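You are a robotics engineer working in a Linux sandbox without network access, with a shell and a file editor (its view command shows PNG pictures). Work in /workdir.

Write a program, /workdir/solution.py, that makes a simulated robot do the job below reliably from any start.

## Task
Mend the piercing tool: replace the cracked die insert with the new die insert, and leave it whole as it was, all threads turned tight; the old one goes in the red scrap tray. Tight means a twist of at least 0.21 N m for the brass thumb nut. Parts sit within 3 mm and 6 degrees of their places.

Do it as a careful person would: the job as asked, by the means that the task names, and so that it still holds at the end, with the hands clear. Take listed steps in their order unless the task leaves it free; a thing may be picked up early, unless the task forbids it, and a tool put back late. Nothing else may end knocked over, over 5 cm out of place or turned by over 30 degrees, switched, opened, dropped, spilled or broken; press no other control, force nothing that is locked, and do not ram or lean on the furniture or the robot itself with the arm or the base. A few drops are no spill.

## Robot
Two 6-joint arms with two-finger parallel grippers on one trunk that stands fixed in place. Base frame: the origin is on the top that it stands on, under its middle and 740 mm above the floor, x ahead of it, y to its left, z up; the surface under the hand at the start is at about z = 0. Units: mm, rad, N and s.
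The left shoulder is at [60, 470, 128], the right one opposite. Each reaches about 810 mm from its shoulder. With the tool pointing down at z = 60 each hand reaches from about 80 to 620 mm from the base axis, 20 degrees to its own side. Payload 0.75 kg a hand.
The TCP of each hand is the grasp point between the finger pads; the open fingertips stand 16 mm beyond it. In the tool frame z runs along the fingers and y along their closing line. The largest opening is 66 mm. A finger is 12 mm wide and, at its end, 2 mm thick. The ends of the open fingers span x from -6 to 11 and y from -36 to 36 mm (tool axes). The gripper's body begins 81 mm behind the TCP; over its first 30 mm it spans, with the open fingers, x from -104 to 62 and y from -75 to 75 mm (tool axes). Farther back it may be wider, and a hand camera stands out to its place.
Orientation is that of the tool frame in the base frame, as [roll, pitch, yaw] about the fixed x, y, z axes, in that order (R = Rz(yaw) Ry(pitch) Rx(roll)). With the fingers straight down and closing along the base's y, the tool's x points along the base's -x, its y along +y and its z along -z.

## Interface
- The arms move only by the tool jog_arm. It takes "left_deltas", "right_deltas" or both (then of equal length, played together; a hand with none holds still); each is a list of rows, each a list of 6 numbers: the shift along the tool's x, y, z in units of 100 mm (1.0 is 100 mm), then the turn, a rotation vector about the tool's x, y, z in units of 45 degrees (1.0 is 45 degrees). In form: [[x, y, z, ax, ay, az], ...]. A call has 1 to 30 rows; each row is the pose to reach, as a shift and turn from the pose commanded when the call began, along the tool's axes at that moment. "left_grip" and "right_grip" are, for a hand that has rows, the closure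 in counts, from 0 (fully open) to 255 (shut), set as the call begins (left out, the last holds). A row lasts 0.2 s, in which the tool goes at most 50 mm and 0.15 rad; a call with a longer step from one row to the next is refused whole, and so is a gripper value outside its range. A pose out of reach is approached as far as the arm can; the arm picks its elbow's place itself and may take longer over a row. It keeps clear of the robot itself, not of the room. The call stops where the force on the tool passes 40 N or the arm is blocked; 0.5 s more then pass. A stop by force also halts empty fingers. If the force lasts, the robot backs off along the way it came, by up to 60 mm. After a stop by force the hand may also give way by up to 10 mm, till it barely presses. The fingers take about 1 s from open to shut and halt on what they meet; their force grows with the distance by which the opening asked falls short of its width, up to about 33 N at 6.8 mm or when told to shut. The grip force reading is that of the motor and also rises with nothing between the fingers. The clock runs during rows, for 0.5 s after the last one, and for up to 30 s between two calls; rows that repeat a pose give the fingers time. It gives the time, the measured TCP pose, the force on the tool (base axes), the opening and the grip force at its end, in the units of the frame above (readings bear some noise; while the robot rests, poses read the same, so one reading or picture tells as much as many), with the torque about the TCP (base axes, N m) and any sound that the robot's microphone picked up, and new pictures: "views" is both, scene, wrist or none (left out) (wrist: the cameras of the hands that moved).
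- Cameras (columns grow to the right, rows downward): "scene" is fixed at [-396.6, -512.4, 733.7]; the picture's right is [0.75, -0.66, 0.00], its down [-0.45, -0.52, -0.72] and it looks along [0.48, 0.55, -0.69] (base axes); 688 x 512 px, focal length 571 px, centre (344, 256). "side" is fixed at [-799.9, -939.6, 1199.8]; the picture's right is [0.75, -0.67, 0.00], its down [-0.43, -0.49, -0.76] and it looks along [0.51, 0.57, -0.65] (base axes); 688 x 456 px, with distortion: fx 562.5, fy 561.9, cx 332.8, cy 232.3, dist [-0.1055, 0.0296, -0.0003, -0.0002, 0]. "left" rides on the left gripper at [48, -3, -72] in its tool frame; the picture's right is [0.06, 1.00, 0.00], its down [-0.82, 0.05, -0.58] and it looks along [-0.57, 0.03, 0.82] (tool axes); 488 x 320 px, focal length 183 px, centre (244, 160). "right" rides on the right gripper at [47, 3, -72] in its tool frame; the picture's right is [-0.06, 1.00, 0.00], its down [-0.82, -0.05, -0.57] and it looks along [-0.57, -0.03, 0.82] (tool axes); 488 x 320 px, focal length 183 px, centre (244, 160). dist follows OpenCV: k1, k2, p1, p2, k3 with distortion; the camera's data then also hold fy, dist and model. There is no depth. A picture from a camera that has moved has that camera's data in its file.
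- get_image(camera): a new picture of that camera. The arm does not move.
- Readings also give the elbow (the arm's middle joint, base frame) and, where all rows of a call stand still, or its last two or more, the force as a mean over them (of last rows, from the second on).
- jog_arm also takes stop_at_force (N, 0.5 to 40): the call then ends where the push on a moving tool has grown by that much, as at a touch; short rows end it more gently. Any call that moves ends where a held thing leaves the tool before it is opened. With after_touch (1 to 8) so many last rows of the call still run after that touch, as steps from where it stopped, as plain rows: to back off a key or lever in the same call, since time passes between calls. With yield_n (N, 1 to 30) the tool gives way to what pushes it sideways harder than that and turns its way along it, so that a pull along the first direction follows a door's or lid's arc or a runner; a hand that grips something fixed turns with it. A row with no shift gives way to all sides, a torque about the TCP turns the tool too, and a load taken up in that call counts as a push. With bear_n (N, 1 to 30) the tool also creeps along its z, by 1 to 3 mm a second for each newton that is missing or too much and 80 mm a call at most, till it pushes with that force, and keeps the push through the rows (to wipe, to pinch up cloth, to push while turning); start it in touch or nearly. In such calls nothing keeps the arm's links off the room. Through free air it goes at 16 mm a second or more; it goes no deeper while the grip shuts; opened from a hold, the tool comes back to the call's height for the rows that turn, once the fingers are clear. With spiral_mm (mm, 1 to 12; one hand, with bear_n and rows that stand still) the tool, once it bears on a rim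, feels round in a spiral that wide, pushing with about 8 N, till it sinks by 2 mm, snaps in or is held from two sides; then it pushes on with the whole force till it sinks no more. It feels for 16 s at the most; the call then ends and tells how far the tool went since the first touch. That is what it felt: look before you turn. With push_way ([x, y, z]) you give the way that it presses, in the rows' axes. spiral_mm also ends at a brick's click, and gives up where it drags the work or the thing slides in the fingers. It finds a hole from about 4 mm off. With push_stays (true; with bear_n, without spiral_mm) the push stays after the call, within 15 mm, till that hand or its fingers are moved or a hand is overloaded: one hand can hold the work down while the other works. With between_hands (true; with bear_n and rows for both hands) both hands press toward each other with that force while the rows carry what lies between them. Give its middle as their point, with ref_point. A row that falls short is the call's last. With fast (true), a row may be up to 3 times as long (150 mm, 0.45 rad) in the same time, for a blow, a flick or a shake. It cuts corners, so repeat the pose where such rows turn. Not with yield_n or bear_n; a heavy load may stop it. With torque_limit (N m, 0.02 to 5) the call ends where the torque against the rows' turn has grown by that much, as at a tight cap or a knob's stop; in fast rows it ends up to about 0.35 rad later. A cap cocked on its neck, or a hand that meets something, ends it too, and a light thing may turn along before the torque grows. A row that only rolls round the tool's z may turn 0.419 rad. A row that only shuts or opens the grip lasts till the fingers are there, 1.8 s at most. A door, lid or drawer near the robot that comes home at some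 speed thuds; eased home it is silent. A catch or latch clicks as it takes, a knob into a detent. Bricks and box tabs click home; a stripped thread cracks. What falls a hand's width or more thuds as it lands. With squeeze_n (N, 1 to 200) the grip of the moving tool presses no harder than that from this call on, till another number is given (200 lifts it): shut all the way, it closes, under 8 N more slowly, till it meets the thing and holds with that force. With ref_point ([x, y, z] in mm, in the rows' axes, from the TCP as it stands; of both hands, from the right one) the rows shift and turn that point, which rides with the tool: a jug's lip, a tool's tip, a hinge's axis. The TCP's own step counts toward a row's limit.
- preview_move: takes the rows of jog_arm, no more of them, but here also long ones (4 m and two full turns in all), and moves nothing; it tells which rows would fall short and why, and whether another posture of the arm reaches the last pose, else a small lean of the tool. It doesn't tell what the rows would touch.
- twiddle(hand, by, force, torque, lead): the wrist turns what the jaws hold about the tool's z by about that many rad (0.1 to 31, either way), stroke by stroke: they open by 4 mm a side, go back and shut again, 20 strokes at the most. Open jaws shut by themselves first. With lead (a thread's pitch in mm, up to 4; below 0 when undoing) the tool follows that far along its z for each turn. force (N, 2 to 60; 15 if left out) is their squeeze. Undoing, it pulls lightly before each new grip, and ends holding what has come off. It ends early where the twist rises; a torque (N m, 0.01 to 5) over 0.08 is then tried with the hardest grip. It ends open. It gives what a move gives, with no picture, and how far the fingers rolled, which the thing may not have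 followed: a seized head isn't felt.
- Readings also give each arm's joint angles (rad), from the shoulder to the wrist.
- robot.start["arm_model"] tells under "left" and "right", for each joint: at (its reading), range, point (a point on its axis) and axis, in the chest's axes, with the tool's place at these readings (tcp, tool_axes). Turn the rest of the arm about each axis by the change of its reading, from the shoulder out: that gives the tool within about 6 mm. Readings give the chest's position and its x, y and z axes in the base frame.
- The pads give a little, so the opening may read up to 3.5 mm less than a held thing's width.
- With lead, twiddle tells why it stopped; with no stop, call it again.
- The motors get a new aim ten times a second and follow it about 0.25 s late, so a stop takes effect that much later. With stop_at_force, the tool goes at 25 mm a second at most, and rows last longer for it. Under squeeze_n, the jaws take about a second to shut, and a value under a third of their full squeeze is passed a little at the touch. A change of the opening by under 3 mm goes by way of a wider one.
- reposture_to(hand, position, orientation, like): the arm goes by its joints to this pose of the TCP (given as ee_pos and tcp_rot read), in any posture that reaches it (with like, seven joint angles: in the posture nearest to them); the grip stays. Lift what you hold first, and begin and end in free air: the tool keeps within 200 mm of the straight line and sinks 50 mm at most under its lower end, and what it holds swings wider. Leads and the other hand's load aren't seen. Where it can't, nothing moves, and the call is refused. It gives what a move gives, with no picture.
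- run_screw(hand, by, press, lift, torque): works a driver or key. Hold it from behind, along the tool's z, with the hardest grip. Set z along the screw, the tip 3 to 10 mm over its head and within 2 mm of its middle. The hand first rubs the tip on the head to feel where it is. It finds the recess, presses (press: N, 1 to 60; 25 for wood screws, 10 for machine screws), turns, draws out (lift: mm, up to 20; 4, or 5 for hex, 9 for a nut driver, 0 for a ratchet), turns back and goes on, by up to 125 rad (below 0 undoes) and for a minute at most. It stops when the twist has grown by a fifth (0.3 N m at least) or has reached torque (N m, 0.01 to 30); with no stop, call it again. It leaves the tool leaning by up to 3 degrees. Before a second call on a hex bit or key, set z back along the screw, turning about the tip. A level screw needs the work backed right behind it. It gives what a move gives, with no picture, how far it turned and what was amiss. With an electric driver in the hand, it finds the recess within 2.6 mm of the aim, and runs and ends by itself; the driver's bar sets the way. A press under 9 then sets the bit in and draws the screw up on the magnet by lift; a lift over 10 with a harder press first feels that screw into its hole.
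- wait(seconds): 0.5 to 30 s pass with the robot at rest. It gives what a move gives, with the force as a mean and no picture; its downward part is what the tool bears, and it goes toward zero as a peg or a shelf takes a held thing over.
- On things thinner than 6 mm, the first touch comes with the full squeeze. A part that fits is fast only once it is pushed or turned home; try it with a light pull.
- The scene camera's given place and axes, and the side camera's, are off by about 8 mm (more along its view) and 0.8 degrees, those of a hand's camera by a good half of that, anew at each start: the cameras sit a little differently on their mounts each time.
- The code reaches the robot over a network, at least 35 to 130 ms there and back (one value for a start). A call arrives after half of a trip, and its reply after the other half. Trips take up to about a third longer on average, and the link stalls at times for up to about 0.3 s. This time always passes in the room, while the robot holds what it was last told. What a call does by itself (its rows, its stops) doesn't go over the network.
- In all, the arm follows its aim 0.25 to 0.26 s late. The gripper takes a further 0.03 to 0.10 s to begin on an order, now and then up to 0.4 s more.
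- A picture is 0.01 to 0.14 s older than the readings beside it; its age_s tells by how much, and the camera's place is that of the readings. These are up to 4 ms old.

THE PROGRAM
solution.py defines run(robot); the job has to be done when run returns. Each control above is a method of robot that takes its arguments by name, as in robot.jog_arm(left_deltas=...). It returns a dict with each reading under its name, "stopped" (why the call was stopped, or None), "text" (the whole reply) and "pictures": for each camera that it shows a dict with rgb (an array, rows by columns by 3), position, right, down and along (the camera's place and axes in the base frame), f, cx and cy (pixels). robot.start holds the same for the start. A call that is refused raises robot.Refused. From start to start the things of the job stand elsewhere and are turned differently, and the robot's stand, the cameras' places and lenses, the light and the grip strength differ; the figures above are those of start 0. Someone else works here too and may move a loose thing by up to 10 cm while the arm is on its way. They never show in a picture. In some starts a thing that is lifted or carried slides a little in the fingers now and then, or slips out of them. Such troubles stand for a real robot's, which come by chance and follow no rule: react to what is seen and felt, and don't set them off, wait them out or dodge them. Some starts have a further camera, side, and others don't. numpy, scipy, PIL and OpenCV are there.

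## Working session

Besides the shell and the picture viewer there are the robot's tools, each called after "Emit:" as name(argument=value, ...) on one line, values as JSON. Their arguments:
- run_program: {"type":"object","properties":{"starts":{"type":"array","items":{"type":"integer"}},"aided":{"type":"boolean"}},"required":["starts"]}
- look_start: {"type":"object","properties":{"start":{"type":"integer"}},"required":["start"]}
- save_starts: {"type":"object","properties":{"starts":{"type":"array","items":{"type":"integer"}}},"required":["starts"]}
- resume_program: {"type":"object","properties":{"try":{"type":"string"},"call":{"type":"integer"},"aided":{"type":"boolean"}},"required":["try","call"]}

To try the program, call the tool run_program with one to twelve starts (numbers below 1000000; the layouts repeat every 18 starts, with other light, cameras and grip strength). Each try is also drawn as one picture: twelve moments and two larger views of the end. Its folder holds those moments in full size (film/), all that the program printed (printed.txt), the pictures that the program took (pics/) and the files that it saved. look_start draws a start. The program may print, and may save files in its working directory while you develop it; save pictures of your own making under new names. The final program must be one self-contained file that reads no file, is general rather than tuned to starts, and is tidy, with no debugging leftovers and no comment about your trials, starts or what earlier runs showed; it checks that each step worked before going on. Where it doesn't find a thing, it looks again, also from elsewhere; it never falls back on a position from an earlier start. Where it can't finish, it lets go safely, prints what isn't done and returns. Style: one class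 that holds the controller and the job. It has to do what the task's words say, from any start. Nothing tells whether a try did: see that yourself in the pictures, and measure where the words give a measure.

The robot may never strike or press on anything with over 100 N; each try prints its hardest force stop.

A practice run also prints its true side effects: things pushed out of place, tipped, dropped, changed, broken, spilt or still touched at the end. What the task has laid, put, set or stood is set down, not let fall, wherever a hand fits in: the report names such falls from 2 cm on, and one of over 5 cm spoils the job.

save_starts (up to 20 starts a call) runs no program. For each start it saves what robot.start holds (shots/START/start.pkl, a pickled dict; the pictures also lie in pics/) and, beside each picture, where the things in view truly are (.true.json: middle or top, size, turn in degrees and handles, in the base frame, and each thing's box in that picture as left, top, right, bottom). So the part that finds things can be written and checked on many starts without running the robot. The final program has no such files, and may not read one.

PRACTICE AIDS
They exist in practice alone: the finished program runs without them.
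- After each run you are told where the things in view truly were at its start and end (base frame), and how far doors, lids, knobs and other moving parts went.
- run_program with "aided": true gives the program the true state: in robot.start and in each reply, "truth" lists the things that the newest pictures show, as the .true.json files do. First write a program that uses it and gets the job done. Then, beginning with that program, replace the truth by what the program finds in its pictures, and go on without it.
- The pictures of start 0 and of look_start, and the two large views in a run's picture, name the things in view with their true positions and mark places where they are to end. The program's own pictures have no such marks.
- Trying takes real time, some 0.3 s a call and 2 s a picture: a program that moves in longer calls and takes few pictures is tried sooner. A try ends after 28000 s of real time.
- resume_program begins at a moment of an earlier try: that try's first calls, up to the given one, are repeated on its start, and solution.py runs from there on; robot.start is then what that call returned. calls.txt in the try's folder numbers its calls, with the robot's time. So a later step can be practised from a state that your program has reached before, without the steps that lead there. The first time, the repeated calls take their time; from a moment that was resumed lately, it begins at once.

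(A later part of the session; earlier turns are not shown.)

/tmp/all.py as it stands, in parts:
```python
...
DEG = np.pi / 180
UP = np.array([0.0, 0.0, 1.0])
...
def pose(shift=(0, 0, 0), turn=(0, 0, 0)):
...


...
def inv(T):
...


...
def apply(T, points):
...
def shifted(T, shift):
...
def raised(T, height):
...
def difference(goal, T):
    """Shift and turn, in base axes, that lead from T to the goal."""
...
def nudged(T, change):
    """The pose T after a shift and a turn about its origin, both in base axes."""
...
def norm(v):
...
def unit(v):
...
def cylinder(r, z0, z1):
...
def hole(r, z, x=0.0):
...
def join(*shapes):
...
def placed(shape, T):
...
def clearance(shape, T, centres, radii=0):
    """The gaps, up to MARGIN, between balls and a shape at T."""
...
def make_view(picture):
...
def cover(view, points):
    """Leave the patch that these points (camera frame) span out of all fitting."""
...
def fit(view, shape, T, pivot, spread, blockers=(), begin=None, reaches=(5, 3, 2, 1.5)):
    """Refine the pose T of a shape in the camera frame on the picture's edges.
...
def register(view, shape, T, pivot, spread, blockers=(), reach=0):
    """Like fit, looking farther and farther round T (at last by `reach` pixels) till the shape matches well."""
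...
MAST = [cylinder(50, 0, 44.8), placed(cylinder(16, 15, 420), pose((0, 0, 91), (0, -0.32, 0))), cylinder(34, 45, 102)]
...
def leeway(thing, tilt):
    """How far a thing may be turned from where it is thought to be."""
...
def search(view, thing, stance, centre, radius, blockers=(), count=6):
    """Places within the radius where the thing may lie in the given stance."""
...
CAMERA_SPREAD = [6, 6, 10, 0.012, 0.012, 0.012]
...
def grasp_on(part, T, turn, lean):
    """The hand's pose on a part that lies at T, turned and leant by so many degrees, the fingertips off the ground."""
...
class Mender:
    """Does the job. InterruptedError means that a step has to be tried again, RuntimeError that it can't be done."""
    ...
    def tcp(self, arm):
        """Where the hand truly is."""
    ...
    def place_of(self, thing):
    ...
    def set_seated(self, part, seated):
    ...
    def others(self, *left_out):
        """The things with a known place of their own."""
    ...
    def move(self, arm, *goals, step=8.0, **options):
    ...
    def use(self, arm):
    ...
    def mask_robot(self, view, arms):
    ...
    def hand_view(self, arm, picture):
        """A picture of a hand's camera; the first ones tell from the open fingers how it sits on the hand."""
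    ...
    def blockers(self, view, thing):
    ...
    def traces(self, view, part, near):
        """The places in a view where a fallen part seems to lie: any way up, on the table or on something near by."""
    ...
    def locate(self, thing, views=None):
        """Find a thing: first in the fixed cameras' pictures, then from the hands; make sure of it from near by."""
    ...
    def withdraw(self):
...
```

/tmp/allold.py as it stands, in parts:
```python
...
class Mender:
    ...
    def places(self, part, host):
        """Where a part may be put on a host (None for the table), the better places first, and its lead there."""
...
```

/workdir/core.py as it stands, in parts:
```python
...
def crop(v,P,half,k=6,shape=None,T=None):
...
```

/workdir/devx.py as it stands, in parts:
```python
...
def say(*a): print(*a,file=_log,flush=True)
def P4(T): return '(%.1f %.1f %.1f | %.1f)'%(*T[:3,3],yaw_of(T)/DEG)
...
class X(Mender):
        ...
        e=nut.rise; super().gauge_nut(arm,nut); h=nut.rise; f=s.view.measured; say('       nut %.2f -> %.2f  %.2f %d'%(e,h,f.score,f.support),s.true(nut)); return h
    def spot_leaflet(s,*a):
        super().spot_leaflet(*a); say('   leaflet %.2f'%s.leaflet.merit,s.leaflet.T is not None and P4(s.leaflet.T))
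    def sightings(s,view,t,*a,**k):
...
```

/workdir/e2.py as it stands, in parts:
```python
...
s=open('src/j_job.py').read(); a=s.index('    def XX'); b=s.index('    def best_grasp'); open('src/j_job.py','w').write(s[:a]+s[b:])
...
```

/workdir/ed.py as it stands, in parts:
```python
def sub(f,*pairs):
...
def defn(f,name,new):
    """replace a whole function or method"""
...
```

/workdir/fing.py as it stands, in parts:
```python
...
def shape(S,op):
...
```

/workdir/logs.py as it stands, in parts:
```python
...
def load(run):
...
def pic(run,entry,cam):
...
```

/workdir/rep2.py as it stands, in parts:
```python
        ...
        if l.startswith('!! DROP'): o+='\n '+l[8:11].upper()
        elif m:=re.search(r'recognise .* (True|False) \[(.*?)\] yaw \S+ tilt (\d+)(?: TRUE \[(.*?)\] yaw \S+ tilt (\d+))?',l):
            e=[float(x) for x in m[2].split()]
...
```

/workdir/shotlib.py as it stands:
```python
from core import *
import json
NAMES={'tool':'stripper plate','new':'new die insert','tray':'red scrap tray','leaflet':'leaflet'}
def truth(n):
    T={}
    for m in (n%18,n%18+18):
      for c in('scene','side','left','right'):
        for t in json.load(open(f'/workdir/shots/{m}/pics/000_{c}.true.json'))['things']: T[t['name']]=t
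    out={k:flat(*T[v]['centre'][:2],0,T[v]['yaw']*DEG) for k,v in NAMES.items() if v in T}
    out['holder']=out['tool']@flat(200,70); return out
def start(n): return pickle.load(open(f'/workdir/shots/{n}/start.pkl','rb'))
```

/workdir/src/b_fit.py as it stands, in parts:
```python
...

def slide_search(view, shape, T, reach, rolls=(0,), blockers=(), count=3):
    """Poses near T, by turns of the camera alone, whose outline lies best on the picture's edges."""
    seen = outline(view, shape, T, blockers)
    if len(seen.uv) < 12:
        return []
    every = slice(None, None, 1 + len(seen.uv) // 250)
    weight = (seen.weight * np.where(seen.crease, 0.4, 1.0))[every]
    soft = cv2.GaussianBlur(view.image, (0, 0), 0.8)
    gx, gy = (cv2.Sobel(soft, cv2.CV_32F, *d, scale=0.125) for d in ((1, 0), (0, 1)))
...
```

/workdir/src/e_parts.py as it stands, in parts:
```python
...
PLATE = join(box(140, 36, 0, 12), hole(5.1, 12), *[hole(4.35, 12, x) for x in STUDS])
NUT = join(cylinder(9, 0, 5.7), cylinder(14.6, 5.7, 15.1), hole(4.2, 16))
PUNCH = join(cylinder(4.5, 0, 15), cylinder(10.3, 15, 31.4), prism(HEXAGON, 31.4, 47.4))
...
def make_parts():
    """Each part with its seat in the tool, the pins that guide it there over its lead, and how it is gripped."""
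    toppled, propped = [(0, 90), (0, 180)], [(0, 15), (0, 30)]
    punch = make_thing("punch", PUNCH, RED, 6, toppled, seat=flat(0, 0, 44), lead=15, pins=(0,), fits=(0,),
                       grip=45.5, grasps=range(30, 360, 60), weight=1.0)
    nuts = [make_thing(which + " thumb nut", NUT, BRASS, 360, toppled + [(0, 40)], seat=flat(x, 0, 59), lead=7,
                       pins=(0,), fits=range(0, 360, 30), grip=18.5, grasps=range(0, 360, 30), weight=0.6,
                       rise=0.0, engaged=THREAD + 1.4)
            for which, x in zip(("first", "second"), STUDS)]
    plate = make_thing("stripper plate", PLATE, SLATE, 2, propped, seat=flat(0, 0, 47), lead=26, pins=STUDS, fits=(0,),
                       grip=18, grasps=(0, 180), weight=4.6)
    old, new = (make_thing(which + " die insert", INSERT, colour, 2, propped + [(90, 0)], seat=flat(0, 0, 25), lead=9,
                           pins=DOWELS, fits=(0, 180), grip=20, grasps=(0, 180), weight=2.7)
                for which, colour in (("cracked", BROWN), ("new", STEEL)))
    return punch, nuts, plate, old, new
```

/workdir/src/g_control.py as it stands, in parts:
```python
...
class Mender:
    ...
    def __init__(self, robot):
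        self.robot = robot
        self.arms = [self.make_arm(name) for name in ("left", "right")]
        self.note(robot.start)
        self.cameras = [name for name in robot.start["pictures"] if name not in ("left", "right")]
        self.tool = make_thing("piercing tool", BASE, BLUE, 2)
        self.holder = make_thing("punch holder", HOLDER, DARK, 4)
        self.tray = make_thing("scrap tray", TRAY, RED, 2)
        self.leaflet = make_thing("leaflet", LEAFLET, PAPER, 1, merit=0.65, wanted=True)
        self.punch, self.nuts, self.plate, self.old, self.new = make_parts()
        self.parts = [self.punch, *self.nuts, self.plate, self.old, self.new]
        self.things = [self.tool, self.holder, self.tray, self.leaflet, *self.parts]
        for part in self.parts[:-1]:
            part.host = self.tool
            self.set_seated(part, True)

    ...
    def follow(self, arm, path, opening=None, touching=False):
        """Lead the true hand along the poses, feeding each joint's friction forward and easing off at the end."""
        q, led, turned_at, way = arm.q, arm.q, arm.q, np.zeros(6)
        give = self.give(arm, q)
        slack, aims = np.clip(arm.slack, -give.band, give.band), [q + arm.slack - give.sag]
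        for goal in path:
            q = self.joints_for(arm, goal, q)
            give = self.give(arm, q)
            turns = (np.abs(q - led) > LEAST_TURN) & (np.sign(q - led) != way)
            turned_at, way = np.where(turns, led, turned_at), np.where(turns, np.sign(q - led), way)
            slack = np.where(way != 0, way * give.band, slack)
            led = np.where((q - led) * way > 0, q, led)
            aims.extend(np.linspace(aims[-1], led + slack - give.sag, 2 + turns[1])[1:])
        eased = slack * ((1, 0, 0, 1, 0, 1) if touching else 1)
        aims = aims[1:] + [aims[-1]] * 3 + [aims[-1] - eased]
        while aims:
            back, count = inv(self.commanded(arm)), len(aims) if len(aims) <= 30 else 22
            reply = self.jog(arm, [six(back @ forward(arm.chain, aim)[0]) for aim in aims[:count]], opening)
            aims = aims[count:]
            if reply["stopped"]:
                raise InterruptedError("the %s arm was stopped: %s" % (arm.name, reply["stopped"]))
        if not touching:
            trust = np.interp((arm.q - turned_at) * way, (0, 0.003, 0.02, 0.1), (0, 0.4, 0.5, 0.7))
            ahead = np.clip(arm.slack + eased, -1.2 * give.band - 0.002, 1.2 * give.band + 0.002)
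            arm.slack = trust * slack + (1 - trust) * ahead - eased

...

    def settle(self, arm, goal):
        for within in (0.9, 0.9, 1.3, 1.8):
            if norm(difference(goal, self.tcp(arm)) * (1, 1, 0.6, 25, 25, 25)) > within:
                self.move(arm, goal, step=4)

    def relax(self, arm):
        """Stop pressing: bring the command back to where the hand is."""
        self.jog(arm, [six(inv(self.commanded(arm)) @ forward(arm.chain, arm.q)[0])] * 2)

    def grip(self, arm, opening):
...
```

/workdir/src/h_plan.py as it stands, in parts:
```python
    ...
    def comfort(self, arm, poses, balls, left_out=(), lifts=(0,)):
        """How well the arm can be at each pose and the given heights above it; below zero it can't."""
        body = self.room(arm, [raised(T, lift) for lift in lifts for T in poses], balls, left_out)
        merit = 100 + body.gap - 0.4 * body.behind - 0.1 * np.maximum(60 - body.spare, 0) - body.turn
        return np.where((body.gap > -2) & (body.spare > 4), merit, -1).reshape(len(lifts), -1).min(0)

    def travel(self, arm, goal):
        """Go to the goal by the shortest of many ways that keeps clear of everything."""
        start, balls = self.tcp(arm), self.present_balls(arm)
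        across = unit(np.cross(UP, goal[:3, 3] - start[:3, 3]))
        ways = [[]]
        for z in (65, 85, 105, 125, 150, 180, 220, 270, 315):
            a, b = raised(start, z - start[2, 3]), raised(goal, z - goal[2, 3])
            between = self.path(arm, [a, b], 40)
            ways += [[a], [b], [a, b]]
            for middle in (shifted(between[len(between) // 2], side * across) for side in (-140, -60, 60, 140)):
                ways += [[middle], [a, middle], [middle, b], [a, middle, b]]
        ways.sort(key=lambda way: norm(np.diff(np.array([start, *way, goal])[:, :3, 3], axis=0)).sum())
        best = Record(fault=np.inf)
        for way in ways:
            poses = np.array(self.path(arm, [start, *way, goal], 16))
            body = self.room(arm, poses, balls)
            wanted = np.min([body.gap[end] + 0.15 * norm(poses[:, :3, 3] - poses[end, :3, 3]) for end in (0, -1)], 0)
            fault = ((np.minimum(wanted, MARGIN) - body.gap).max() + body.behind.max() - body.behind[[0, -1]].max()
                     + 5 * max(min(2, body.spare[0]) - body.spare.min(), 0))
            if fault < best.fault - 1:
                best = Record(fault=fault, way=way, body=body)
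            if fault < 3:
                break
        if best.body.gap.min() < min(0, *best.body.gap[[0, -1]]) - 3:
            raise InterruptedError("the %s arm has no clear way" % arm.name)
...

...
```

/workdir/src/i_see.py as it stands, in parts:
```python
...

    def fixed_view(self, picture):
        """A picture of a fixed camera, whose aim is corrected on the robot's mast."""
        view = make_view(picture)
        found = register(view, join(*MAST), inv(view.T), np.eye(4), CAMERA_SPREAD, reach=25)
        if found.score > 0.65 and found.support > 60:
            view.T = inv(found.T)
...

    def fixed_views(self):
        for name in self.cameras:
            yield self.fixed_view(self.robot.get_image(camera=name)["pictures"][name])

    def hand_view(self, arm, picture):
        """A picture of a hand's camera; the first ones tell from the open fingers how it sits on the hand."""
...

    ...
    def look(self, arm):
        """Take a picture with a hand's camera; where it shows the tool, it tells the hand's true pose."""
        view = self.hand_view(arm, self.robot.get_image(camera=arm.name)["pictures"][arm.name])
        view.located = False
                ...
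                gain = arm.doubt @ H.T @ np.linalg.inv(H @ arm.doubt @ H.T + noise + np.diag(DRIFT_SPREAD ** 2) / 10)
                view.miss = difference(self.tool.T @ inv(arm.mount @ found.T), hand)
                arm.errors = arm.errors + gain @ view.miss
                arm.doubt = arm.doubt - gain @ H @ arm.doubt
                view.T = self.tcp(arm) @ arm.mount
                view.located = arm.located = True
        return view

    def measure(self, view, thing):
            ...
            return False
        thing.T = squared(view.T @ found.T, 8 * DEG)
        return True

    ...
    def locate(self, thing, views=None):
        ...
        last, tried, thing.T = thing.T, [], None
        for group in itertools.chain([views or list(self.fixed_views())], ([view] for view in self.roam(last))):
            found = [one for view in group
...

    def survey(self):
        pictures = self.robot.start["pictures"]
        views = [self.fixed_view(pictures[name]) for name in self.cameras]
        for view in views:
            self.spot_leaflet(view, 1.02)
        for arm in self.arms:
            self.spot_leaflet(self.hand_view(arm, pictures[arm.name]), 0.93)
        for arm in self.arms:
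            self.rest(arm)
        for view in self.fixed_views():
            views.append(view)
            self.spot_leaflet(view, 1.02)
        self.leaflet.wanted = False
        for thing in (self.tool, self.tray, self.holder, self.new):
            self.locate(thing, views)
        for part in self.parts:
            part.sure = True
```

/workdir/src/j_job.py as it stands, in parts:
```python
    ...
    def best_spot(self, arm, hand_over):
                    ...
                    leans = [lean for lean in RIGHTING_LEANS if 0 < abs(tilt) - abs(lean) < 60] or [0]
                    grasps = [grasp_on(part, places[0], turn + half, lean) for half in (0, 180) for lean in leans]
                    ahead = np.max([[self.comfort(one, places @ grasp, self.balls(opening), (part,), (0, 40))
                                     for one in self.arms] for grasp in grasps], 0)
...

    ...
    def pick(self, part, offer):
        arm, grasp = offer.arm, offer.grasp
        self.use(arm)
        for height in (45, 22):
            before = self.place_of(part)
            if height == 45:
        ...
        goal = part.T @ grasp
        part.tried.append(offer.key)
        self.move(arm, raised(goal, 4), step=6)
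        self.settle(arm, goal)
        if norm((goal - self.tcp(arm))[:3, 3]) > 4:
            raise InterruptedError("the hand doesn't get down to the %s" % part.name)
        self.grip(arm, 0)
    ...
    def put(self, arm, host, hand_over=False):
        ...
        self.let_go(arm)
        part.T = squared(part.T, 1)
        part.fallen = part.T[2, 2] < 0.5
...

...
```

```bash
cd /workdir; cp -r src src_021; cat > e4.py <<'EOF'
from ed import *
sub('g','''        self.cameras = [name for name in robot.start["pictures"] if name not in ("left", "right")]
''','''        self.cameras = [Record(name=name, given=make_view(picture).T, T=make_view(picture).T, match=0.0)
                        for name, picture in robot.start["pictures"].items() if name not in ("left", "right")]
''',
'''            if reply["stopped"]:
                raise InterruptedError("the %s arm was stopped: %s" % (arm.name, reply["stopped"]))
''','''            if reply["stopped"] or aims and "out of reach" in reply["text"]:
                raise InterruptedError("the %s arm was stopped: %s" % (arm.name, reply["stopped"] or "out of reach"))
''','merit=0.65, wanted=True','merit=0.0, wanted=True')
defn('g','settle','''
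    def settle(self, arm, goal):
        """Close in on a goal, unless the hand stands on something."""
        for within in (0.9, 0.9, 1.3, 1.8):
            if norm(difference(goal, self.tcp(arm)) * (1, 1, 0.6, 25, 25, 25)) > within:
                self.move(arm, goal, step=4)
            if (self.tcp(arm) - goal)[2, 3] > 4:
                return
''')
sub('h','''0.1 * np.maximum(60 - body.spare, 0) - body.turn''','''200 / np.maximum(body.spare, 4) - body.turn''',
'''                     + 5 * max(min(2, body.spare[0]) - body.spare.min(), 0))''',
'''                     + 5 * max(min(2, body.spare[0]) - body.spare.min(), 0)
                     + max(min(20, *body.spare[[0, -1]]) - body.spare.min(), 0) / 2)''')
defn('i','fixed_view','''
    def aim(self, view, shape, least):
        """Correct a fixed camera's pose, for all its views, on a shape whose place is known. The best match counts."""
        camera = view.camera
        found = register(view, shape, inv(camera.given), np.eye(4), CAMERA_SPREAD, reach=30)
        if found.score - least > camera.match and found.support > 60:
            camera.T[:], camera.match = inv(found.T), found.score - least

    def fixed_view(self, camera, reply):
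        view = make_view(reply["pictures"][camera.name])
        view.camera, view.T, view.field = camera, camera.T, ((200, 0), 500)
        self.aim(view, join(*MAST), 0.7)
        self.mask_robot(view, self.arms)
        return view
''')
defn('i','fixed_views','''
    def fixed_views(self):
        return [self.fixed_view(camera, self.robot.get_image(camera=camera.name)) for camera in self.cameras]
''')
defn('i','survey','''
    def survey(self):
        start = self.robot.start
        views = [self.fixed_view(camera, start) for camera in self.cameras]
        self.spot_leaflet(views, 1.0)
        self.spot_leaflet([self.hand_view(arm, start) for arm in self.arms], 0.9)
        self.withdraw()
        views = self.fixed_views()
        self.spot_leaflet(views, 1.0)
        self.leaflet.wanted = False
        self.locate(self.tool, views)
        for view in views:
            self.aim(view, placed(self.tool.shape, self.tool.T), 0.6)
        self.spot_leaflet([view for view in views if view.camera.match], 1.1)
        for thing in (self.tray, self.holder, self.new):
            self.locate(thing, views)
        for part in self.parts:
            part.sure = True
''')
defn('i','spot_leaflet','''
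    def spot_leaflet(self, views, weight):
        for found in map(search_leaflet, views):
            if found.merit > 0.64 / min(weight, 1) and found.merit * weight > self.leaflet.merit:
                self.leaflet.merit, self.leaflet.T = found.merit * weight, found.T
''')
sub('i','''    def hand_view(self, arm, picture):''','''    def hand_view(self, arm, reply):''',
'''        view = make_view(picture)
        if len(arm.mounts)''','''        view = make_view(reply["pictures"][arm.name])
        if len(arm.mounts)''',
'''self.robot.get_image(camera=arm.name)["pictures"][arm.name])''','''self.robot.get_image(camera=arm.name))''',
'''[views or list(self.fixed_views())]''','''[views or self.fixed_views()]''')
EOF
python3 e4.py; grep -n "sightings piercing\|sightings new\|sightings punch\|sightings scrap" runs/020_start3[89]/dev.txt runs/020_start70/dev.txt | cut -c1-200 | head -30
```

```text
runs/020_start38/dev.txt:15:   sightings piercing tool ['0.93 (180.6 -47.7 -0.1 | 91.1)']
runs/020_start38/dev.txt:16:   sightings piercing tool ['0.80 (181.0 -48.4 -0.0 | 90.5)']
runs/020_start38/dev.txt:17:   sightings piercing tool ['0.93 (180.7 -47.8 -0.1 | 91.1)']
runs/020_start38/dev.txt:18:   sightings piercing tool ['0.79 (181.0 -48.4 -0.0 | 90.5)']
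runs/020_start38/dev.txt:25:   sightings scrap tray ['0.78 (177.9 213.5 0.0 | 90.9)']
runs/020_start38/dev.txt:26:   sightings scrap tray ['0.83 (178.1 213.3 -0.0 | 90.4)']
runs/020_start38/dev.txt:27:   sightings scrap tray ['0.75 (174.9 209.9 -0.0 | 91.3)']
runs/020_start38/dev.txt:28:   sightings scrap tray ['0.82 (177.9 213.0 -0.0 | 90.1)']
runs/020_start38/dev.txt:42:   sightings punch holder ['0.94 (254.6 -247.8 0.0 | 90.8)']
runs/020_start38/dev.txt:43:   sightings punch holder ['0.99 (253.0 -249.0 -0.0 | 0.2)']
runs/020_start38/dev.txt:44:   sightings punch holder ['0.99 (254.7 -247.8 0.0 | 90.8)', '0.54 (270.8 -247.7 0.0 | 90.6)']
runs/020_start38/dev.txt:45:   sightings punch holder ['0.99 (253.1 -249.1 -0.0 | 0.4)']
runs/020_start38/dev.txt:55:   sightings new die insert ['1.00 (98.3 -179.9 0.0 | 156.9)']
runs/020_start38/dev.txt:56:   sightings new die insert ['0.85 (97.2 -180.6 0.0 | 156.5)']
runs/020_start38/dev.txt:57:   sightings new die insert ['0.98 (98.3 -179.9 0.0 | 156.8)']
runs/020_start38/dev.txt:58:   sightings new die insert ['0.88 (97.2 -180.5 0.0 | 156.4)']
runs/020_start39/dev.txt:15:   sightings piercing tool ['0.93 (130.3 -3.5 0.0 | 88.2)']
runs/020_start39/dev.txt:16:   sightings piercing tool ['0.82 (129.4 -0.5 -0.0 | 89.9)']
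runs/020_start39/dev.txt:17:   sightings piercing tool ['0.93 (130.4 -3.3 0.0 | 88.2)']
runs/020_start39/dev.txt:18:   sightings piercing tool ['0.84 (129.5 -0.4 -0.0 | 89.9)']
runs/020_start39/dev.txt:25:   sightings scrap tray ['0.84 (137.8 258.0 -0.0 | 88.3)']
runs/020_start39/dev.txt:26:   sightings scrap tray ['0.72 (128.5 260.1 -0.0 | 90.4)', '0.55 (128.2 230.5 -0.0 | 89.9)']
runs/020_start39/dev.txt:27:   sightings scrap tray ['0.86 (137.9 258.6 -0.0 | 88.3)']
runs/020_start39/dev.txt:28:   sightings scrap tray ['0.75 (129.0 261.5 -0.0 | 90.6)', '0.55 (128.7 231.1 -0.0 | 90.2)']
runs/020_start39/dev.txt:36:   sightings punch holder ['0.97 (194.4 -205.1 -0.0 | 88.4)', '0.58 (-171.7 -134.2 -0.0 | 88.5)', '0.57 (8.3 -284.6 -0.0 | 54.2)', '0.53 (-172.4 -166.9 0.0 | 87.9)', '0.50 
runs/020_start39/dev.txt:37:   sightings punch holder ['0.97 (199.6 -201.8 -0.0 | 89.9)']
runs/020_start39/dev.txt:38:   sightings punch holder ['0.97 (194.5 -204.8 -0.0 | 88.6)', '0.69 (661.0 -104.8 0.0 | 48.4)', '0.57 (-171.9 -134.8 -0.0 | 88.7)', '0.53 (-172.6 -167.6 0.0 | 88.2)']
runs/020_start39/dev.txt:39:   sightings punch holder ['0.81 (199.6 -202.0 -0.0 | -0.1)']
runs/020_start39/dev.txt:53:   sightings new die insert ['0.98 (13.5 -293.0 0.0 | 56.1)', '0.62 (626.1 -184.2 -0.0 | 160.8)', '0.58 (21.9 -280.6 0.0 | 55.5)', '0.57 (-173.9 -141.8 -0.0 | -1.3)', '0.51
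runs/020_start39/dev.txt:54:   sightings new die insert ['0.98 (21.7 -294.9 0.0 | 58.2)', '0.56 (13.5 -308.0 -0.0 | 58.0)']
```

```bash
cd /workdir; cat > e4.py <<'EOF'
from ed import *
sub('i','''        views = self.fixed_views()
        self.spot_leaflet(views, 1.0)
        self.leaflet.wanted = False
        self.locate(self.tool, views)
        for view in views:
            self.aim(view, placed(self.tool.shape, self.tool.T), 0.6)
        self.spot_leaflet([view for view in views if view.camera.match], 1.1)
''','''        views += self.fixed_views()
        self.spot_leaflet(views[len(self.cameras):], 1.0)
        self.leaflet.wanted = False
        self.locate(self.tool, [view for view in views if view.camera.match] or views)
        doubtful = [view for view in views if view.camera.match < 0.1]
        for view in doubtful:
            self.aim(view, placed(self.tool.shape, self.tool.T), 0.6)
        self.spot_leaflet([view for view in doubtful if view.camera.match], 1.05)
''',
'''                view.miss = difference(self.tool.T @ inv(arm.mount @ found.T), hand)
''','''                view.miss = difference(self.tool.T @ inv(arm.mount @ found.T), hand)
                if not self.tool.sure and norm(view.miss[:2]) > 14:
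                    self.tool.T = shifted(self.tool.T, -view.miss[:3] * (1, 1, 0))
                    view.miss[:2] = 0
''')
sub('j','''        arm, grasp = offer.arm, offer.grasp
        self.use(arm)
''','''        arm, grasp = offer.arm, offer.grasp
        part.tried.append(offer.key)
        self.use(arm)
''','''        part.tried.append(offer.key)
        self.move(arm, raised(goal, 4), step=6)''','''        self.move(arm, raised(goal, 4), step=6)''',
'''            raise InterruptedError("the hand doesn't get down''','''            part.sure = part.seated
            raise InterruptedError("the hand doesn't get down''',
'''                    grasps = [grasp_on(part, places[0], turn + half, lean) for half in (0, 180) for lean in leans]
''','''                    turns = (turn, turn + 180) if tilt or len(part.grasps) > 2 else part.grasps
                    grasps = [grasp_on(part, places[0], one, lean) for one in turns for lean in leans]
''')
sub('devx.py',"""    def spot_leaflet(s,*a):
        super().spot_leaflet(*a); say('   leaflet %.2f'%s.leaflet.merit,s.leaflet.T is not None and P4(s.leaflet.T))""",
"""    def spot_leaflet(s,*a):
        super().spot_leaflet(*a); say('   leaflet %.2f'%s.leaflet.merit,s.leaflet.T is not None and P4(s.leaflet.T),['%.2f'%c.match for c in s.cameras])""")
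EOF
python3 e4.py; export OMP_NUM_THREADS=1; time python3 dry.py | cut -c1-230; python3 rep2.py 21 | cut -c1-600
```

```text
 0 calls 418 rows 3657 looks 118 gap 16 7 elb 486 518 22s R:pun L:fir(-75,90) R:sec(150,-45) R:str(150,-165) L:cra(-240,0) R:new/0/15(0,120) R:new R:str L:fir R:sec R:pun
 1 calls 404 rows 3581 looks 113 gap 14 11 elb 517 491 21s L:pun R:fir(-100,-90) L:sec(100,90) L:str(-25,-150) R:cra(-240,-0) L:new L:str L:fir L:sec L:pun
 2 calls 403 rows 3486 looks 113 gap 14 21 elb 484 491 21s R:pun L:fir(-75,90) R:sec(100,105) R:str(125,-180) L:cra(-280,0) R:new R:str R:fir R:sec R:pun
 3 calls 411 rows 3606 looks 118 gap 14 5 elb 492 491 17s R:pun L:fir(-75,90) R:sec(150,-45) R:str(50,120) L:cra(-240,0) R:new/180/15(0,75) R:new R:str L:fir R:sec R:pun
 4 calls 411 rows 3568 looks 118 gap 13 2 elb 486 492 20s R:pun L:fir(-125,90) R:sec(150,-45) R:str(50,120) L:cra(-240,0) R:new/0/30(0,75) R:new R:str L:fir R:sec R:pun
 5 calls 399 rows 3344 looks 113 gap 14 12 elb 484 489 17s R:pun L:fir(-125,75) R:sec(125,-60) R:str(-0,105) L:cra(-280,0) R:new R:str L:fir R:sec R:pun
 6 calls 396 rows 3447 looks 113 gap 14 17 elb 488 492 19s R:pun L:fir(-75,90) R:sec(150,-45) R:str(50,135) L:cra(-240,0) R:new R:str L:fir R:sec R:pun
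 7 calls 404 rows 3533 looks 113 gap 14 15 elb 486 515 22s R:pun L:fir(-125,75) R:sec(150,-45) R:str(150,-165) L:cra(-240,0) R:new R:str L:fir R:sec R:pun
 8 calls 404 rows 3522 looks 113 gap 13 17 elb 486 491 18s R:pun L:fir(-150,-105) R:sec(150,-45) R:str(150,-165) L:cra(-240,0) R:new R:str L:fir R:sec R:pun
 9 calls 398 rows 3398 looks 113 gap 14 19 elb 484 493 18s R:pun L:fir(-125,-90) R:sec(150,-60) R:str(125,-165) L:cra(-280,0) R:new R:str L:fir R:sec R:pun
10 calls 398 rows 3399 looks 113 gap 14 24 elb 485 493 16s R:pun L:fir(-75,90) R:sec(150,-60) R:str(125,-150) L:cra(-280,0) R:new R:str R:fir R:sec R:pun
11 calls 404 rows 3433 looks 113 gap 16 21 elb 493 491 16s R:pun L:fir(-125,-90) R:sec(150,-60) R:str(150,-180) L:cra(-280,0) R:new R:str L:fir R:sec R:pun
12 calls 409 rows 3564 looks 113 gap 16 16 elb 486 485 27s R:pun L:fir(-125,75) R:sec(150,-45) R:str(125,-195) L:cra(-240,0) R:new R:str L:fir R:sec R:pun
13 calls 399 rows 3404 looks 113 gap 14 23 elb 484 483 16s R:pun L:fir(-125,75) R:sec(100,90) R:str(125,-150) L:cra(-280,0) R:new R:str L:fir R:sec R:pun
14 calls 400 rows 3415 looks 113 gap 15 24 elb 493 478 22s R:pun L:fir(-125,-90) R:sec(100,90) R:str(100,-75) L:cra(-280,0) R:new R:str L:fir R:sec R:pun
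15 calls 403 rows 3557 looks 113 gap 14 11 elb 517 491 21s L:pun R:fir(-100,-90) L:sec(75,-90) L:str(-25,-150) R:cra(-240,-0) L:new L:str L:fir L:sec L:pun
16 calls 403 rows 3348 looks 113 gap 7 8 elb 467 467 22s L:pun R:fir(-150,-60) L:sec(100,-90) L:str(150,-150) R:cra(-240,0) L:new L:str R:fir L:sec L:pun
17 calls 400 rows 3386 looks 113 gap 15 6 elb 484 474 19s R:pun L:fir(-125,75) R:sec(100,90) R:str(0,120) L:cra(-280,0) R:new R:str L:fir R:sec R:pun
== start47 OK
 PUN [z12 t90/z11 t91 d38] 44:R90 62:R40 OK
 FIR [z6 t0/z8 t180 d39] 192:R0 !nodown@pick 203:R0 !nodown@pick 214:R0 OK
 SEC [no/z8 t180 d1] [z8 t31/z8 t180 d36] 348:R-15 !FORCE@pick 358:R0 OK
 STR [z7 t0/z6 t0 d36] 403:R-30 !nodown@pick 414:R30 !nodown@pick 426:R-15 !STEP@trav 430:R-15 !STEP@trav 434:R-15 !STEP@trav 438:R-15 !STEP@trav 442:R-15 !STEP@trav FAIL
== start48 OK
 PUN [z11 t90/z11 t91 d3] 39:R-60 62:R40 OK
 FIR [z73 t29/z67 t0 d2] 210:R0 !slip@pick [no/z67 t0 d10] [no/z67 t0 d10] [no/z67 t0 d28] [no/z67 t0 d28] [z15 t90/z14 t90 d2] 243:R90 263:R-50 OK
 SEC [no/z8 t0 d24] [z28 t11/z8 t0 d8] 392:R0 !gone@pick [no/z8 t0 d24] [no/z8 t0 d24] [no/z8 t0 d7] [no/z8 t0 d7] [no/z8 t0 d17] [z27 t21/z8 t0 d9] 416:R0 OK
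 STR [no/z18 t90 d100] [z29 t27/z18 t90 d200] 464:R0 !gone@pick [no/z18 t90 d626] [no/z18 t90 d626] [no/z18 t90 d690] [no/z18 t90 d690] [no/z18 t90 d70] [z46 t16/z18 t90 d30] 495:L15 !gone@pick [no/z18 t90 d690] [no/z18 t90 d690] [no/z18 t90 d634] [no/z18 t90 d634] [no/z18 t90 d57] [no/z18 t90 d57] [no/z18 t90 d64] [no/z18 t90 d64] [no/z18 t90 d241] [no/z18 t90 d241] [no/z18 t90 d254] [z34 t28/z18 t90 d100] !nohand@brin FAIL
== start50 OK
 PUN [no/z25 t0 d469] [no/z25 t0 d469] [no/z25 t0 d14] [no/z25 t0 d14] [no/z25 t0 d13] [no/z25 t0 d13] [no/z25 t0 d8] [no/z25 t0 d8] [no/z25 t0 d84] [no/z25 t0 d84] [no/z25 t0 d67] [no/z25 t0 d67] !unseen@loca FAIL
 FIR [z76 t0/z74 t0 d6] 231:R0 OK
 SEC [no/z8 t0 d10] [no/z8 t0 d10] [z10 t90/z14 t90 d10] 363:L-50 !FORCE@pick 371:L-50 !FORCE@set_ [no] [no] [z4 t11] 405:L-15 !FORCE@pick 416:L0 !FORCE@pick 426:R0 !nodown@pick 439:L0 OK
 STR [z6 t0] !nohand@brin FAIL
== start55 OK
 PUN [no/z45 t0 d6] [no/z45 t0 d6] [no/z45 t0 d26] [no/z45 t0 d26] [no/z45 t0 d44] [no/z45 t0 d44] [no/z45 t0 d334] [no/z45 t0 d334] [no/z45 t0 d22] [no/z45 t0 d22] [no/z45 t0 d386] [no/z45 t0 d386] !unseen@loca FAIL !FORCE@scre 192:L0
 FIR [z75 t0/z74 t0 d2] 236:L0 OK
 SEC [z4 t0/z8 t180 d6] 360:L0 !FORCE@pick 371:L0 !FORCE@pick 382:L0 !FORCE@pick 391:L0 !FORCE@pick 401:L0 !FORCE@pick 412:L0 !FORCE@pick 423:L0 [z4 t0] 450:L0 !missed@pick FAIL
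 STR [z6 t0] !nohand@brin FAIL
== start56 OK
 PUN [z13 t90/z11 t91 d6] 37:R-90 55:R90 75:R-105 95:R105 113:R-120 132:R90 !InterruptedError("the punch didn't get to its place")@brin 154:L-50 OK
 FIR [z71 t0/z67 t0 d1] 311:R0 !gone@pick [z76 t90/z67 t0 d5] 321:R-50 !gone@pick [z74 t25/z67 t0 d3] 331:R0 !slip@trav [z74 t90/z67 t0 d4] 350:R-50 !gone@pick [z74 t34/z67 t0 d2] 360:R0 !nodown@pick 372:L0 !gone@pick [z71 t0/z67 t0 d2] 386:R0 !gone@pick FAIL
 SEC [z4 t0/z8 t0 d6] 496:R0 OK
 STR [z52 t0/z53 t0 d3] 541:L0 OK
 CRA [z16 t0/z13 t0 d2] OK
 NEW [z9 t0/z9 t0 d4] 603:R0 OK
== start59 OK
 PUN [no/z68 t0 d4] [no/z68 t0 d4] [no/z68 t0 d16] [no/z68 t0 d16] [no/z68 t0 d301] [no/z68 t0 d301] [no/z68 t0 d191] [no/z68 t0 d191] [no/z68 t0 d7] [no/z68 t0 d7] !unseen@loca FAIL
 FIR [z28 t180/z33 t180 d2] 208:R130 !FORCE@pick 215:R180 !slip@trav [z39 t49/z38 t49 d4] 237:R0 OK
 SEC [no/z8 t0 d9] [no/z8 t0 d9] [z15 t90/z14 t90 d2] 371:L60 391:L-50 OK
 STR [z6 t0/z6 t0 d4] 434:L0 OK
 CRA [z40 t13/z40 t14 d3] 475:L0 OK
 NEW [z6 t0/z9 t180 d4] 519:R0 OK
== start63 OK
 PUN [z12 t90/z11 t91 d6] 37:R-50 OK
 FIR [z8 t0/z8 t0 d4] 167:R0 !FORCE@pick 177:R0 OK
 SEC [z8 t180/z16 t134 d3] 300:L180 !gone@pick [z8 t10/z16 t134 d3] 311:R0 !nodown@pick 323:R0 !FORCE@pick 332:R0 !FORCE@pick 341:L0 !FORCE@pick 350:R15 !FORCE@pick 362:L15 !FORCE@pick FAIL
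 STR [no/z19 t11 d222] [no/z19 t11 d222] [no/z19 t11 d123] [z39 t25/z19 t11 d230] 405:R0 !gone@pick [no/z19 t11 d271] [no/z19 t11 d271] [z19 t14/z19 t11 d6] 421:R15 OK
 CRA [no/z57 t72 d24] [no/z57 t72 d24] [no/z57 t72 d7] [no/z57 t72 d7] [z18 t22/z57 t72 d34] !nohand@brin FAIL
== start71 OK
 PUN [z10 t90/z11 t91 d3] 36:R-90 55:R-50 OK
 FIR [no/z67 t0 d19] [no/z67 t0 d19] [z75 t0/z74 t0 d1] 210:R0 OK
 SEC [no/z8 t0 d7] [no/z8 t0 d7] [z72 t18/z74 t0 d3] 343:L0 OK
 STR [z6 t0/z6 t0 d0] 389:R0 OK
 CRA [z20 t90/z9 t180 d154] 430:L-90 !gone@pick [z8 t0/z9 t180 d0] 438:L0 456:L0 474:L0 494:L0 512:L15 531:L15 !FORCE@trav !FORCE@trav !FORCE@trav !FORCE@trav !FORCE@trav !FORCE@trav FAIL
real	3m0.102s
user	5m47.199s
sys	0m1.127s
```

```bash
cd /workdir; cat > trlib.py <<'EOF'
from core import *
TN={'punch':'piercing punch','first thumb nut':'brass thumb nut','second thumb nut':'brass thumb nut'}
def cases(runs='021*'):
    for d in sorted(glob.glob('/workdir/runs/'+runs)):
        L=load(d); LL={e[0]:e for e in L}
        with open(d+'/traces.pkl','rb') as f:
            while True:
                try: c=pickle.load(f)
                except EOFError: break
                c=Record(**c); c.dir=d; c.tag='%s/%d'%(d.split('start')[1],c.n)
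                c.truth=[x for x in LL[c.n][3].get('truth',[]) if x['name']==TN.get(c.part,c.part)]
                c.view=Record(**c.view); c.view.image=c.view.image.astype('f4'); c.L0=L[0]
                yield c
def mender(c):
    st=dict(c.L0[3]); st['pictures']={k:pic(c.dir,c.L0,k) for k in st['pictures']}
    m=Mender(Record(start=st)); N={t.name:t for t in m.things}
    for p in m.parts: m.set_seated(p,p.name in c.seated)
    for n,T,s in c.others: N[n].T,N[n].sure=T,s
    p=N[c.part]; p.fallen=True; p.T=c.near if c.close else None
    return m,p
EOF
cat > t36.py <<'EOF'
from trlib import *
import sys
ims=[]
for c in cases():
    if c.close and sys.argv[1] in c.part and c.truth:
        t=min(c.truth,key=lambda x:norm((np.array(x['centre'])-c.near[:3,3])[:2]))
        if norm((np.array(t['centre'])-c.near[:3,3])[:2])>45: continue
        if not ims: print(t)
        b=[v for k,v in t.items() if k.startswith('box')][0]; b=list(b.values())[0] if isinstance(b,dict) else b
        u=np.array([b[0]+b[2],b[1]+b[3]])/2
        im=crop(c.view,np.r_[(u-c.view.centre),c.view.f],24,3).copy(); cv2.putText(im,'%s t%d'%(c.tag,t['tilt']),(2,10),0,.35,(0,0,255)); ims.append(im)
print(len(ims)); ims=ims[:40]; ims+=[ims[0]*0]*(-len(ims)%8)
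cv2.imwrite('v/a.png',np.vstack([np.hstack(ims[i:i+8]) for i in range(0,len(ims),8)]))
EOF
python3 t36.py nut
```

```text
{'name': 'brass thumb nut', 'centre': [115.0, -104.0, 8.0], 'size': [30.0, 30.0, 16.0], 'yaw': 101.0, 'tilt': 180, 'foot_top_z': [0.0, 16.0]}Traceback (most recent call last):
  File "/workdir/t36.py", line 9, in <module>
    b=[v for k,v in t.items() if k.startswith('box')][0]; b=list(b.values())[0] if isinstance(b,dict) else b
      ~~~~~~~~~~~~~~~~~~~~~~~~~~~~~~~~~~~~~~~~~~~~~~~^^^
IndexError: list index out of range
```

View /workdir/v/a.png

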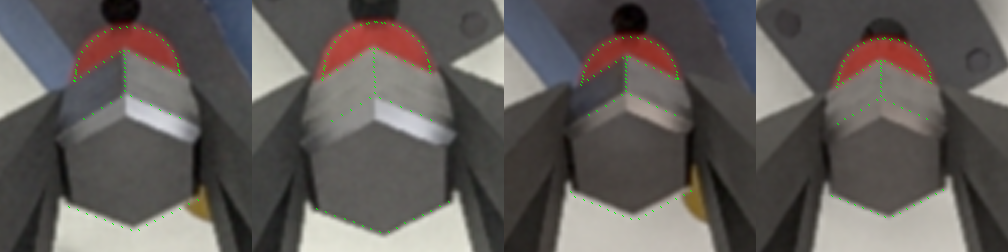

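```bash
cd /workdir; cat > t36.py <<'EOF'
from trlib import *
import sys
ims=[]
for c in cases():
    if c.close and sys.argv[1] in c.part and c.truth and not c.tag.startswith('47'):
        t=min(c.truth,key=lambda x:norm((np.array(x['centre'])-c.near[:3,3])[:2]))
        if norm((np.array(t['centre'])-c.near[:3,3])[:2])>45: continue
        im=crop(c.view,apply(inv(c.view.T),t['centre']),24,3).copy(); cv2.putText(im,'%s t%d'%(c.tag,t['tilt']),(2,10),0,.35,(0,0,255)); ims.append(im)
print(len(ims)); ims=ims[:40]; ims+=[ims[0]*0]*(-len(ims)%8)
cv2.imwrite('v/a.png',np.vstack([np.hstack(ims[i:i+8]) for i in range(0,len(ims),8)]))
EOF
python3 t36.py nut
```

```text
41
```

View /workdir/v/a.png

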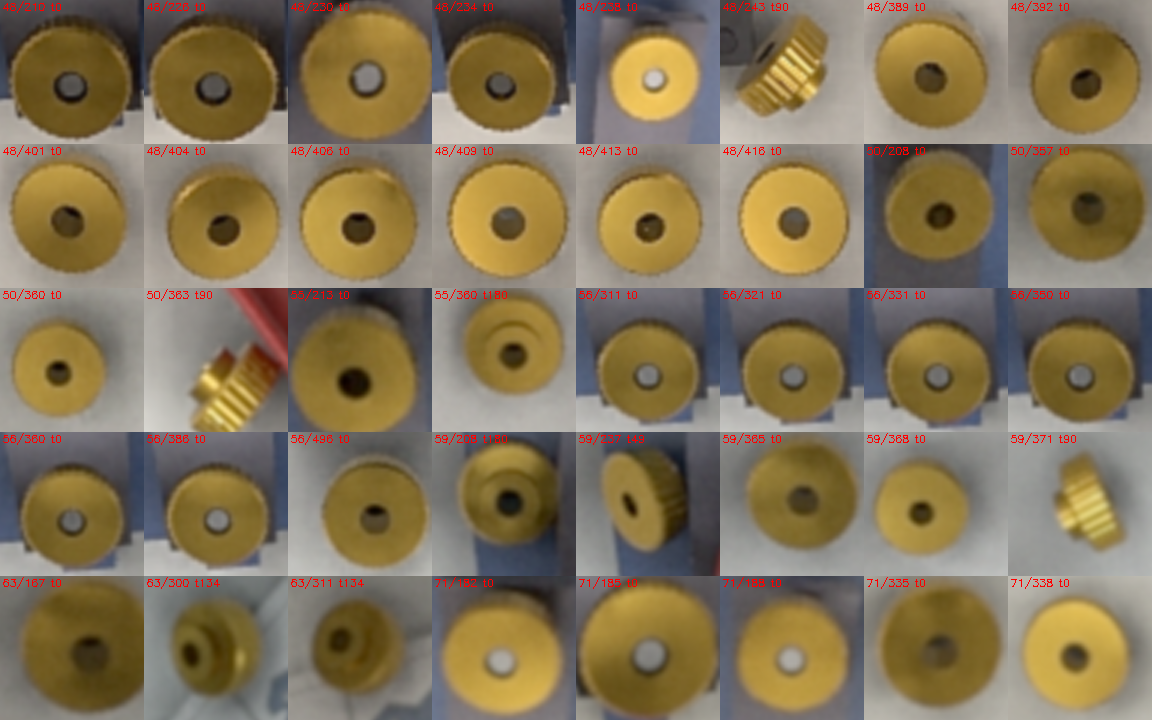

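```bash
cd /workdir; cat > e4.py <<'EOF'
from ed import *
sub('e','''cylinder(14.6, 5.7, 15.1), hole(4.2, 16))''','''cylinder(14.6, 5.7, 15.1), hole(4.2, 16), hole(4.2, 0))''',
'''toppled + [(0, 40)]''','''toppled + [(0, 45), (0, 135)]''')
defn('a','squared','''
def squared(shape, T, within):
    """A shape's pose with one of its axes set plumb, if that takes no more than the given angle."""
    axis, middle = np.abs(T[2, :3]).argmax(), pose(shape.edges[:, :3].mean(0))
    hinge = np.cross(T[:3, axis] * np.sign(T[2, axis]), UP)
    angle = np.arcsin(norm(hinge))
    return nudged(T @ middle, np.r_[0, 0, 0, angle * unit(hinge)]) @ inv(middle) if angle < within else T
''')
sub('b','''def slide_search(''','''def fit_jointly(views, shape, T, spread, blockers):
    """Refine the pose T of a shape in the base frame on several views at once."""
    prior = np.diag(1 / np.asarray(spread, float) ** 2)
    for reaches in ((9, 6, 4), (4, 3), (2, 1.5)):
        fits = [fit(view, shape, inv(view.T) @ T, inv(view.T) @ T, spread, blockers(view), None, reaches) for view in views]
        change = np.linalg.solve(sum(found.info for found in fits) + prior,
                                 sum((found.info + prior) @ found.change for found in fits))
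        T = T @ pose(change[:3], change[3:])
    return T


def slide_search(''')
sub('j','squared(part.T, 1)','squared(part.shape, part.T, 1)')
sub('i','thing.T = squared(view.T @ found.T, 8 * DEG)','thing.T = squared(thing.shape, view.T @ found.T, 8 * DEG)')
defn('i','traces','''
    def plausible(self, part, T):
        """Whether a part at T rests on something, and isn't sunk in it."""
        points = apply(T, part.shape.edges[:, :3])
        gaps = np.min([points[:, 2]] + [clearance(one.shape, one.T, points) for one in self.others(part)], 0)
        least, low, high = np.percentile(gaps, (0, 25, 75))
        return least < 6 and low > -5 and high > 4

    def traces(self, view, part, near):
        """The places in a view where a fallen part seems to lie: any way up, on the table or on something near by."""
        for twin in self.parts:
            if twin.colour is part.colour and twin is not part:
                cover(view, apply(inv(view.T) @ self.place_of(twin), twin.shape.edges[:, :3]))
        for stance, z in itertools.product(part.stances, (0, 22, 44, 66)):
            field = (near[:2, 3], 110) if z else view.field
            for found in search(view, part, raised(stance, z), *field, self.blockers(view, part), 3):
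                if found.merit > 0.45 and found.support > 10 and self.plausible(part, found.T):
                    yield found
''')
defn('i','recognise','''
    def rating(self, views, part, T):
        """How well the views agree that a part is at T."""
        scores = []
        for view in views:
            seen = inv(view.T) @ T
            found = fit(view, part.shape, seen, seen, (1, 1, 1, 0.01, 0.01, 0.02), self.blockers(view, part), None, (3, 2, 1.5))
            scores.append(found.score * min(found.support / 50, 1) ** 0.3)
        return (min(scores) + np.mean(scores)) / 2

    def recognise(self, views, part):
        """Tell from near pictures, taken from two sides, how a fallen part lies. Returns whether they show it."""
        offers = [(0.6, None)]
        for guess in [found.T for view in views for found in self.traces(view, part, part.T)]:
            T = fit_jointly(views, part.shape, guess, (8, 8, 8, *leeway(part, 0)), lambda view: self.blockers(view, part))
            level = squared(part.shape, T, 15 * DEG)
            offers += [(self.rating(views, part, one) + bonus, one) for one, bonus in ((T, 0), (level, 0.04 * (level is not T)))
                       if self.plausible(part, one)]
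        self.offers = offers
        T = max(offers, key=lambda offer: offer[0])[1]
        part.T = part.T if T is None else T
        return T is not None
''')
EOF
python3 e4.py; cat > t37.py <<'EOF'
from trlib import *
import sys,time
from multiprocessing import Pool
cv2.setNumThreads(1)
def job(p):
    a,b=p; m,part=mender(a); t0=time.time(); ok=m.recognise([a.view,b.view],part)
    tr=a.truth+b.truth; o='%s %s %.0fs'%(b.tag,a.part[:3],time.time()-t0); seen=[]
    for sc,T in sorted(m.offers[1:],key=lambda o:-o[0]):
        c=apply(T,(0,0,part.height/2)); tl=np.arccos(np.clip(T[2,2],-1,1))/DEG
        if len(seen)<3 and all(norm(c-x)>6 or abs(tl-y)>20 for x,y in seen): seen.append((c,tl)); o+=' | %.2f z%.0f t%.0f'%(sc,c[2],tl)
    c=seen[0][0] if seen else a.near[:3,3]
    if tr: t=min(tr,key=lambda x:norm(np.array(x['centre'])-c)); o+='  TRUE z%.0f t%d d%.0f'%(t['centre'][2],t['tilt'],norm((t['centre']-c)[:2]))
    return o
C=[c for c in cases(sys.argv[1]+'*') if c.close and any(k in c.part or k==c.tag for k in sys.argv[2:])]
P=[(a,b) for a,b in zip(C,C[1:]) if a.dir==b.dir and np.allclose(a.near,b.near)]
for o in Pool(2).imap(job,P): print(o)
EOF
export OMP_NUM_THREADS=1; time python3 t37.py 021 nut plate insert
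```

```text
47/348 sec 57s | 0.15 z7 t139 | 0.15 z9 t14 | 0.13 z20 t90  TRUE z8 t180 d238
48/230 fir 45s | 0.15 z15 t90 | 0.15 z7 t0 | 0.15 z13 t25  TRUE z14 t90 d1
48/238 fir 33s | 0.12 z14 t13 | 0.12 z10 t52 | 0.12 z82 t90  TRUE z14 t90 d3
48/392 sec 65s  TRUE z8 t0 d20
48/404 sec 69s  TRUE z8 t0 d24
48/409 sec 88s  TRUE z8 t0 d2
48/416 sec 73s  TRUE z8 t0 d12
48/464 str 23s | 0.42 z68 t0 | 0.41 z38 t45 | 0.38 z105 t32  TRUE z18 t90 d213
48/481 str 23s | 0.15 z53 t25 | 0.13 z22 t20 | 0.12 z22 t15  TRUE z18 t90 d491
48/487 str 19s | 0.17 z23 t20 | 0.16 z17 t19 | 0.16 z2 t10  TRUE z18 t90 d771
48/495 str 23s | 0.42 z57 t22 | 0.31 z65 t30 | 0.24 z48 t31  TRUE z18 t90 d33
48/507 str 17s | 0.11 z7 t9 | 0.10 z15 t52  TRUE z18 t90 d834
48/513 str 16s | 0.19 z15 t18 | 0.12 z32 t51  TRUE z18 t90 d784
48/520 str 22s | 0.34 z76 t32 | 0.32 z69 t30 | 0.25 z52 t33  TRUE z18 t90 d163
48/525 str 26s | 0.54 z6 t0  TRUE z18 t90 d45
48/535 str 20s | 0.18 z6 t26  TRUE z18 t90 d302
48/541 str 13s | 0.22 z37 t25 | 0.14 z1 t0 | 0.13 z23 t17  TRUE z18 t90 d98
50/360 sec 60s  TRUE z8 t0 d6
50/400 sec 60s
59/368 sec 58s  TRUE z8 t0 d5
63/399 str 32s | 0.29 z69 t18 | 0.28 z85 t13 | 0.23 z71 t17  TRUE z19 t11 d258
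63/405 str 16s | 0.23 z56 t20 | 0.16 z31 t20 | 0.13 z51 t9  TRUE z19 t11 d41
63/418 str 23s | 0.30 z75 t0 | 0.29 z63 t32 | 0.20 z53 t49  TRUE z19 t11 d285
63/468 cra 44s | 0.12 z22 t44 | 0.09 z21 t31  TRUE z57 t72 d151
63/474 cra 43s | 0.39 z35 t16 | 0.36 z38 t90 | 0.13 z22 t42  TRUE z57 t72 d28
71/185 fir 37s | 0.12 z74 t15 | 0.12 z70 t27 | 0.09 z9 t0  TRUE z74 t0 d3
71/338 sec 54s  TRUE z8 t0 d10
real	9m10.216s
user	16m46.576s
sys	0m33.734s
```

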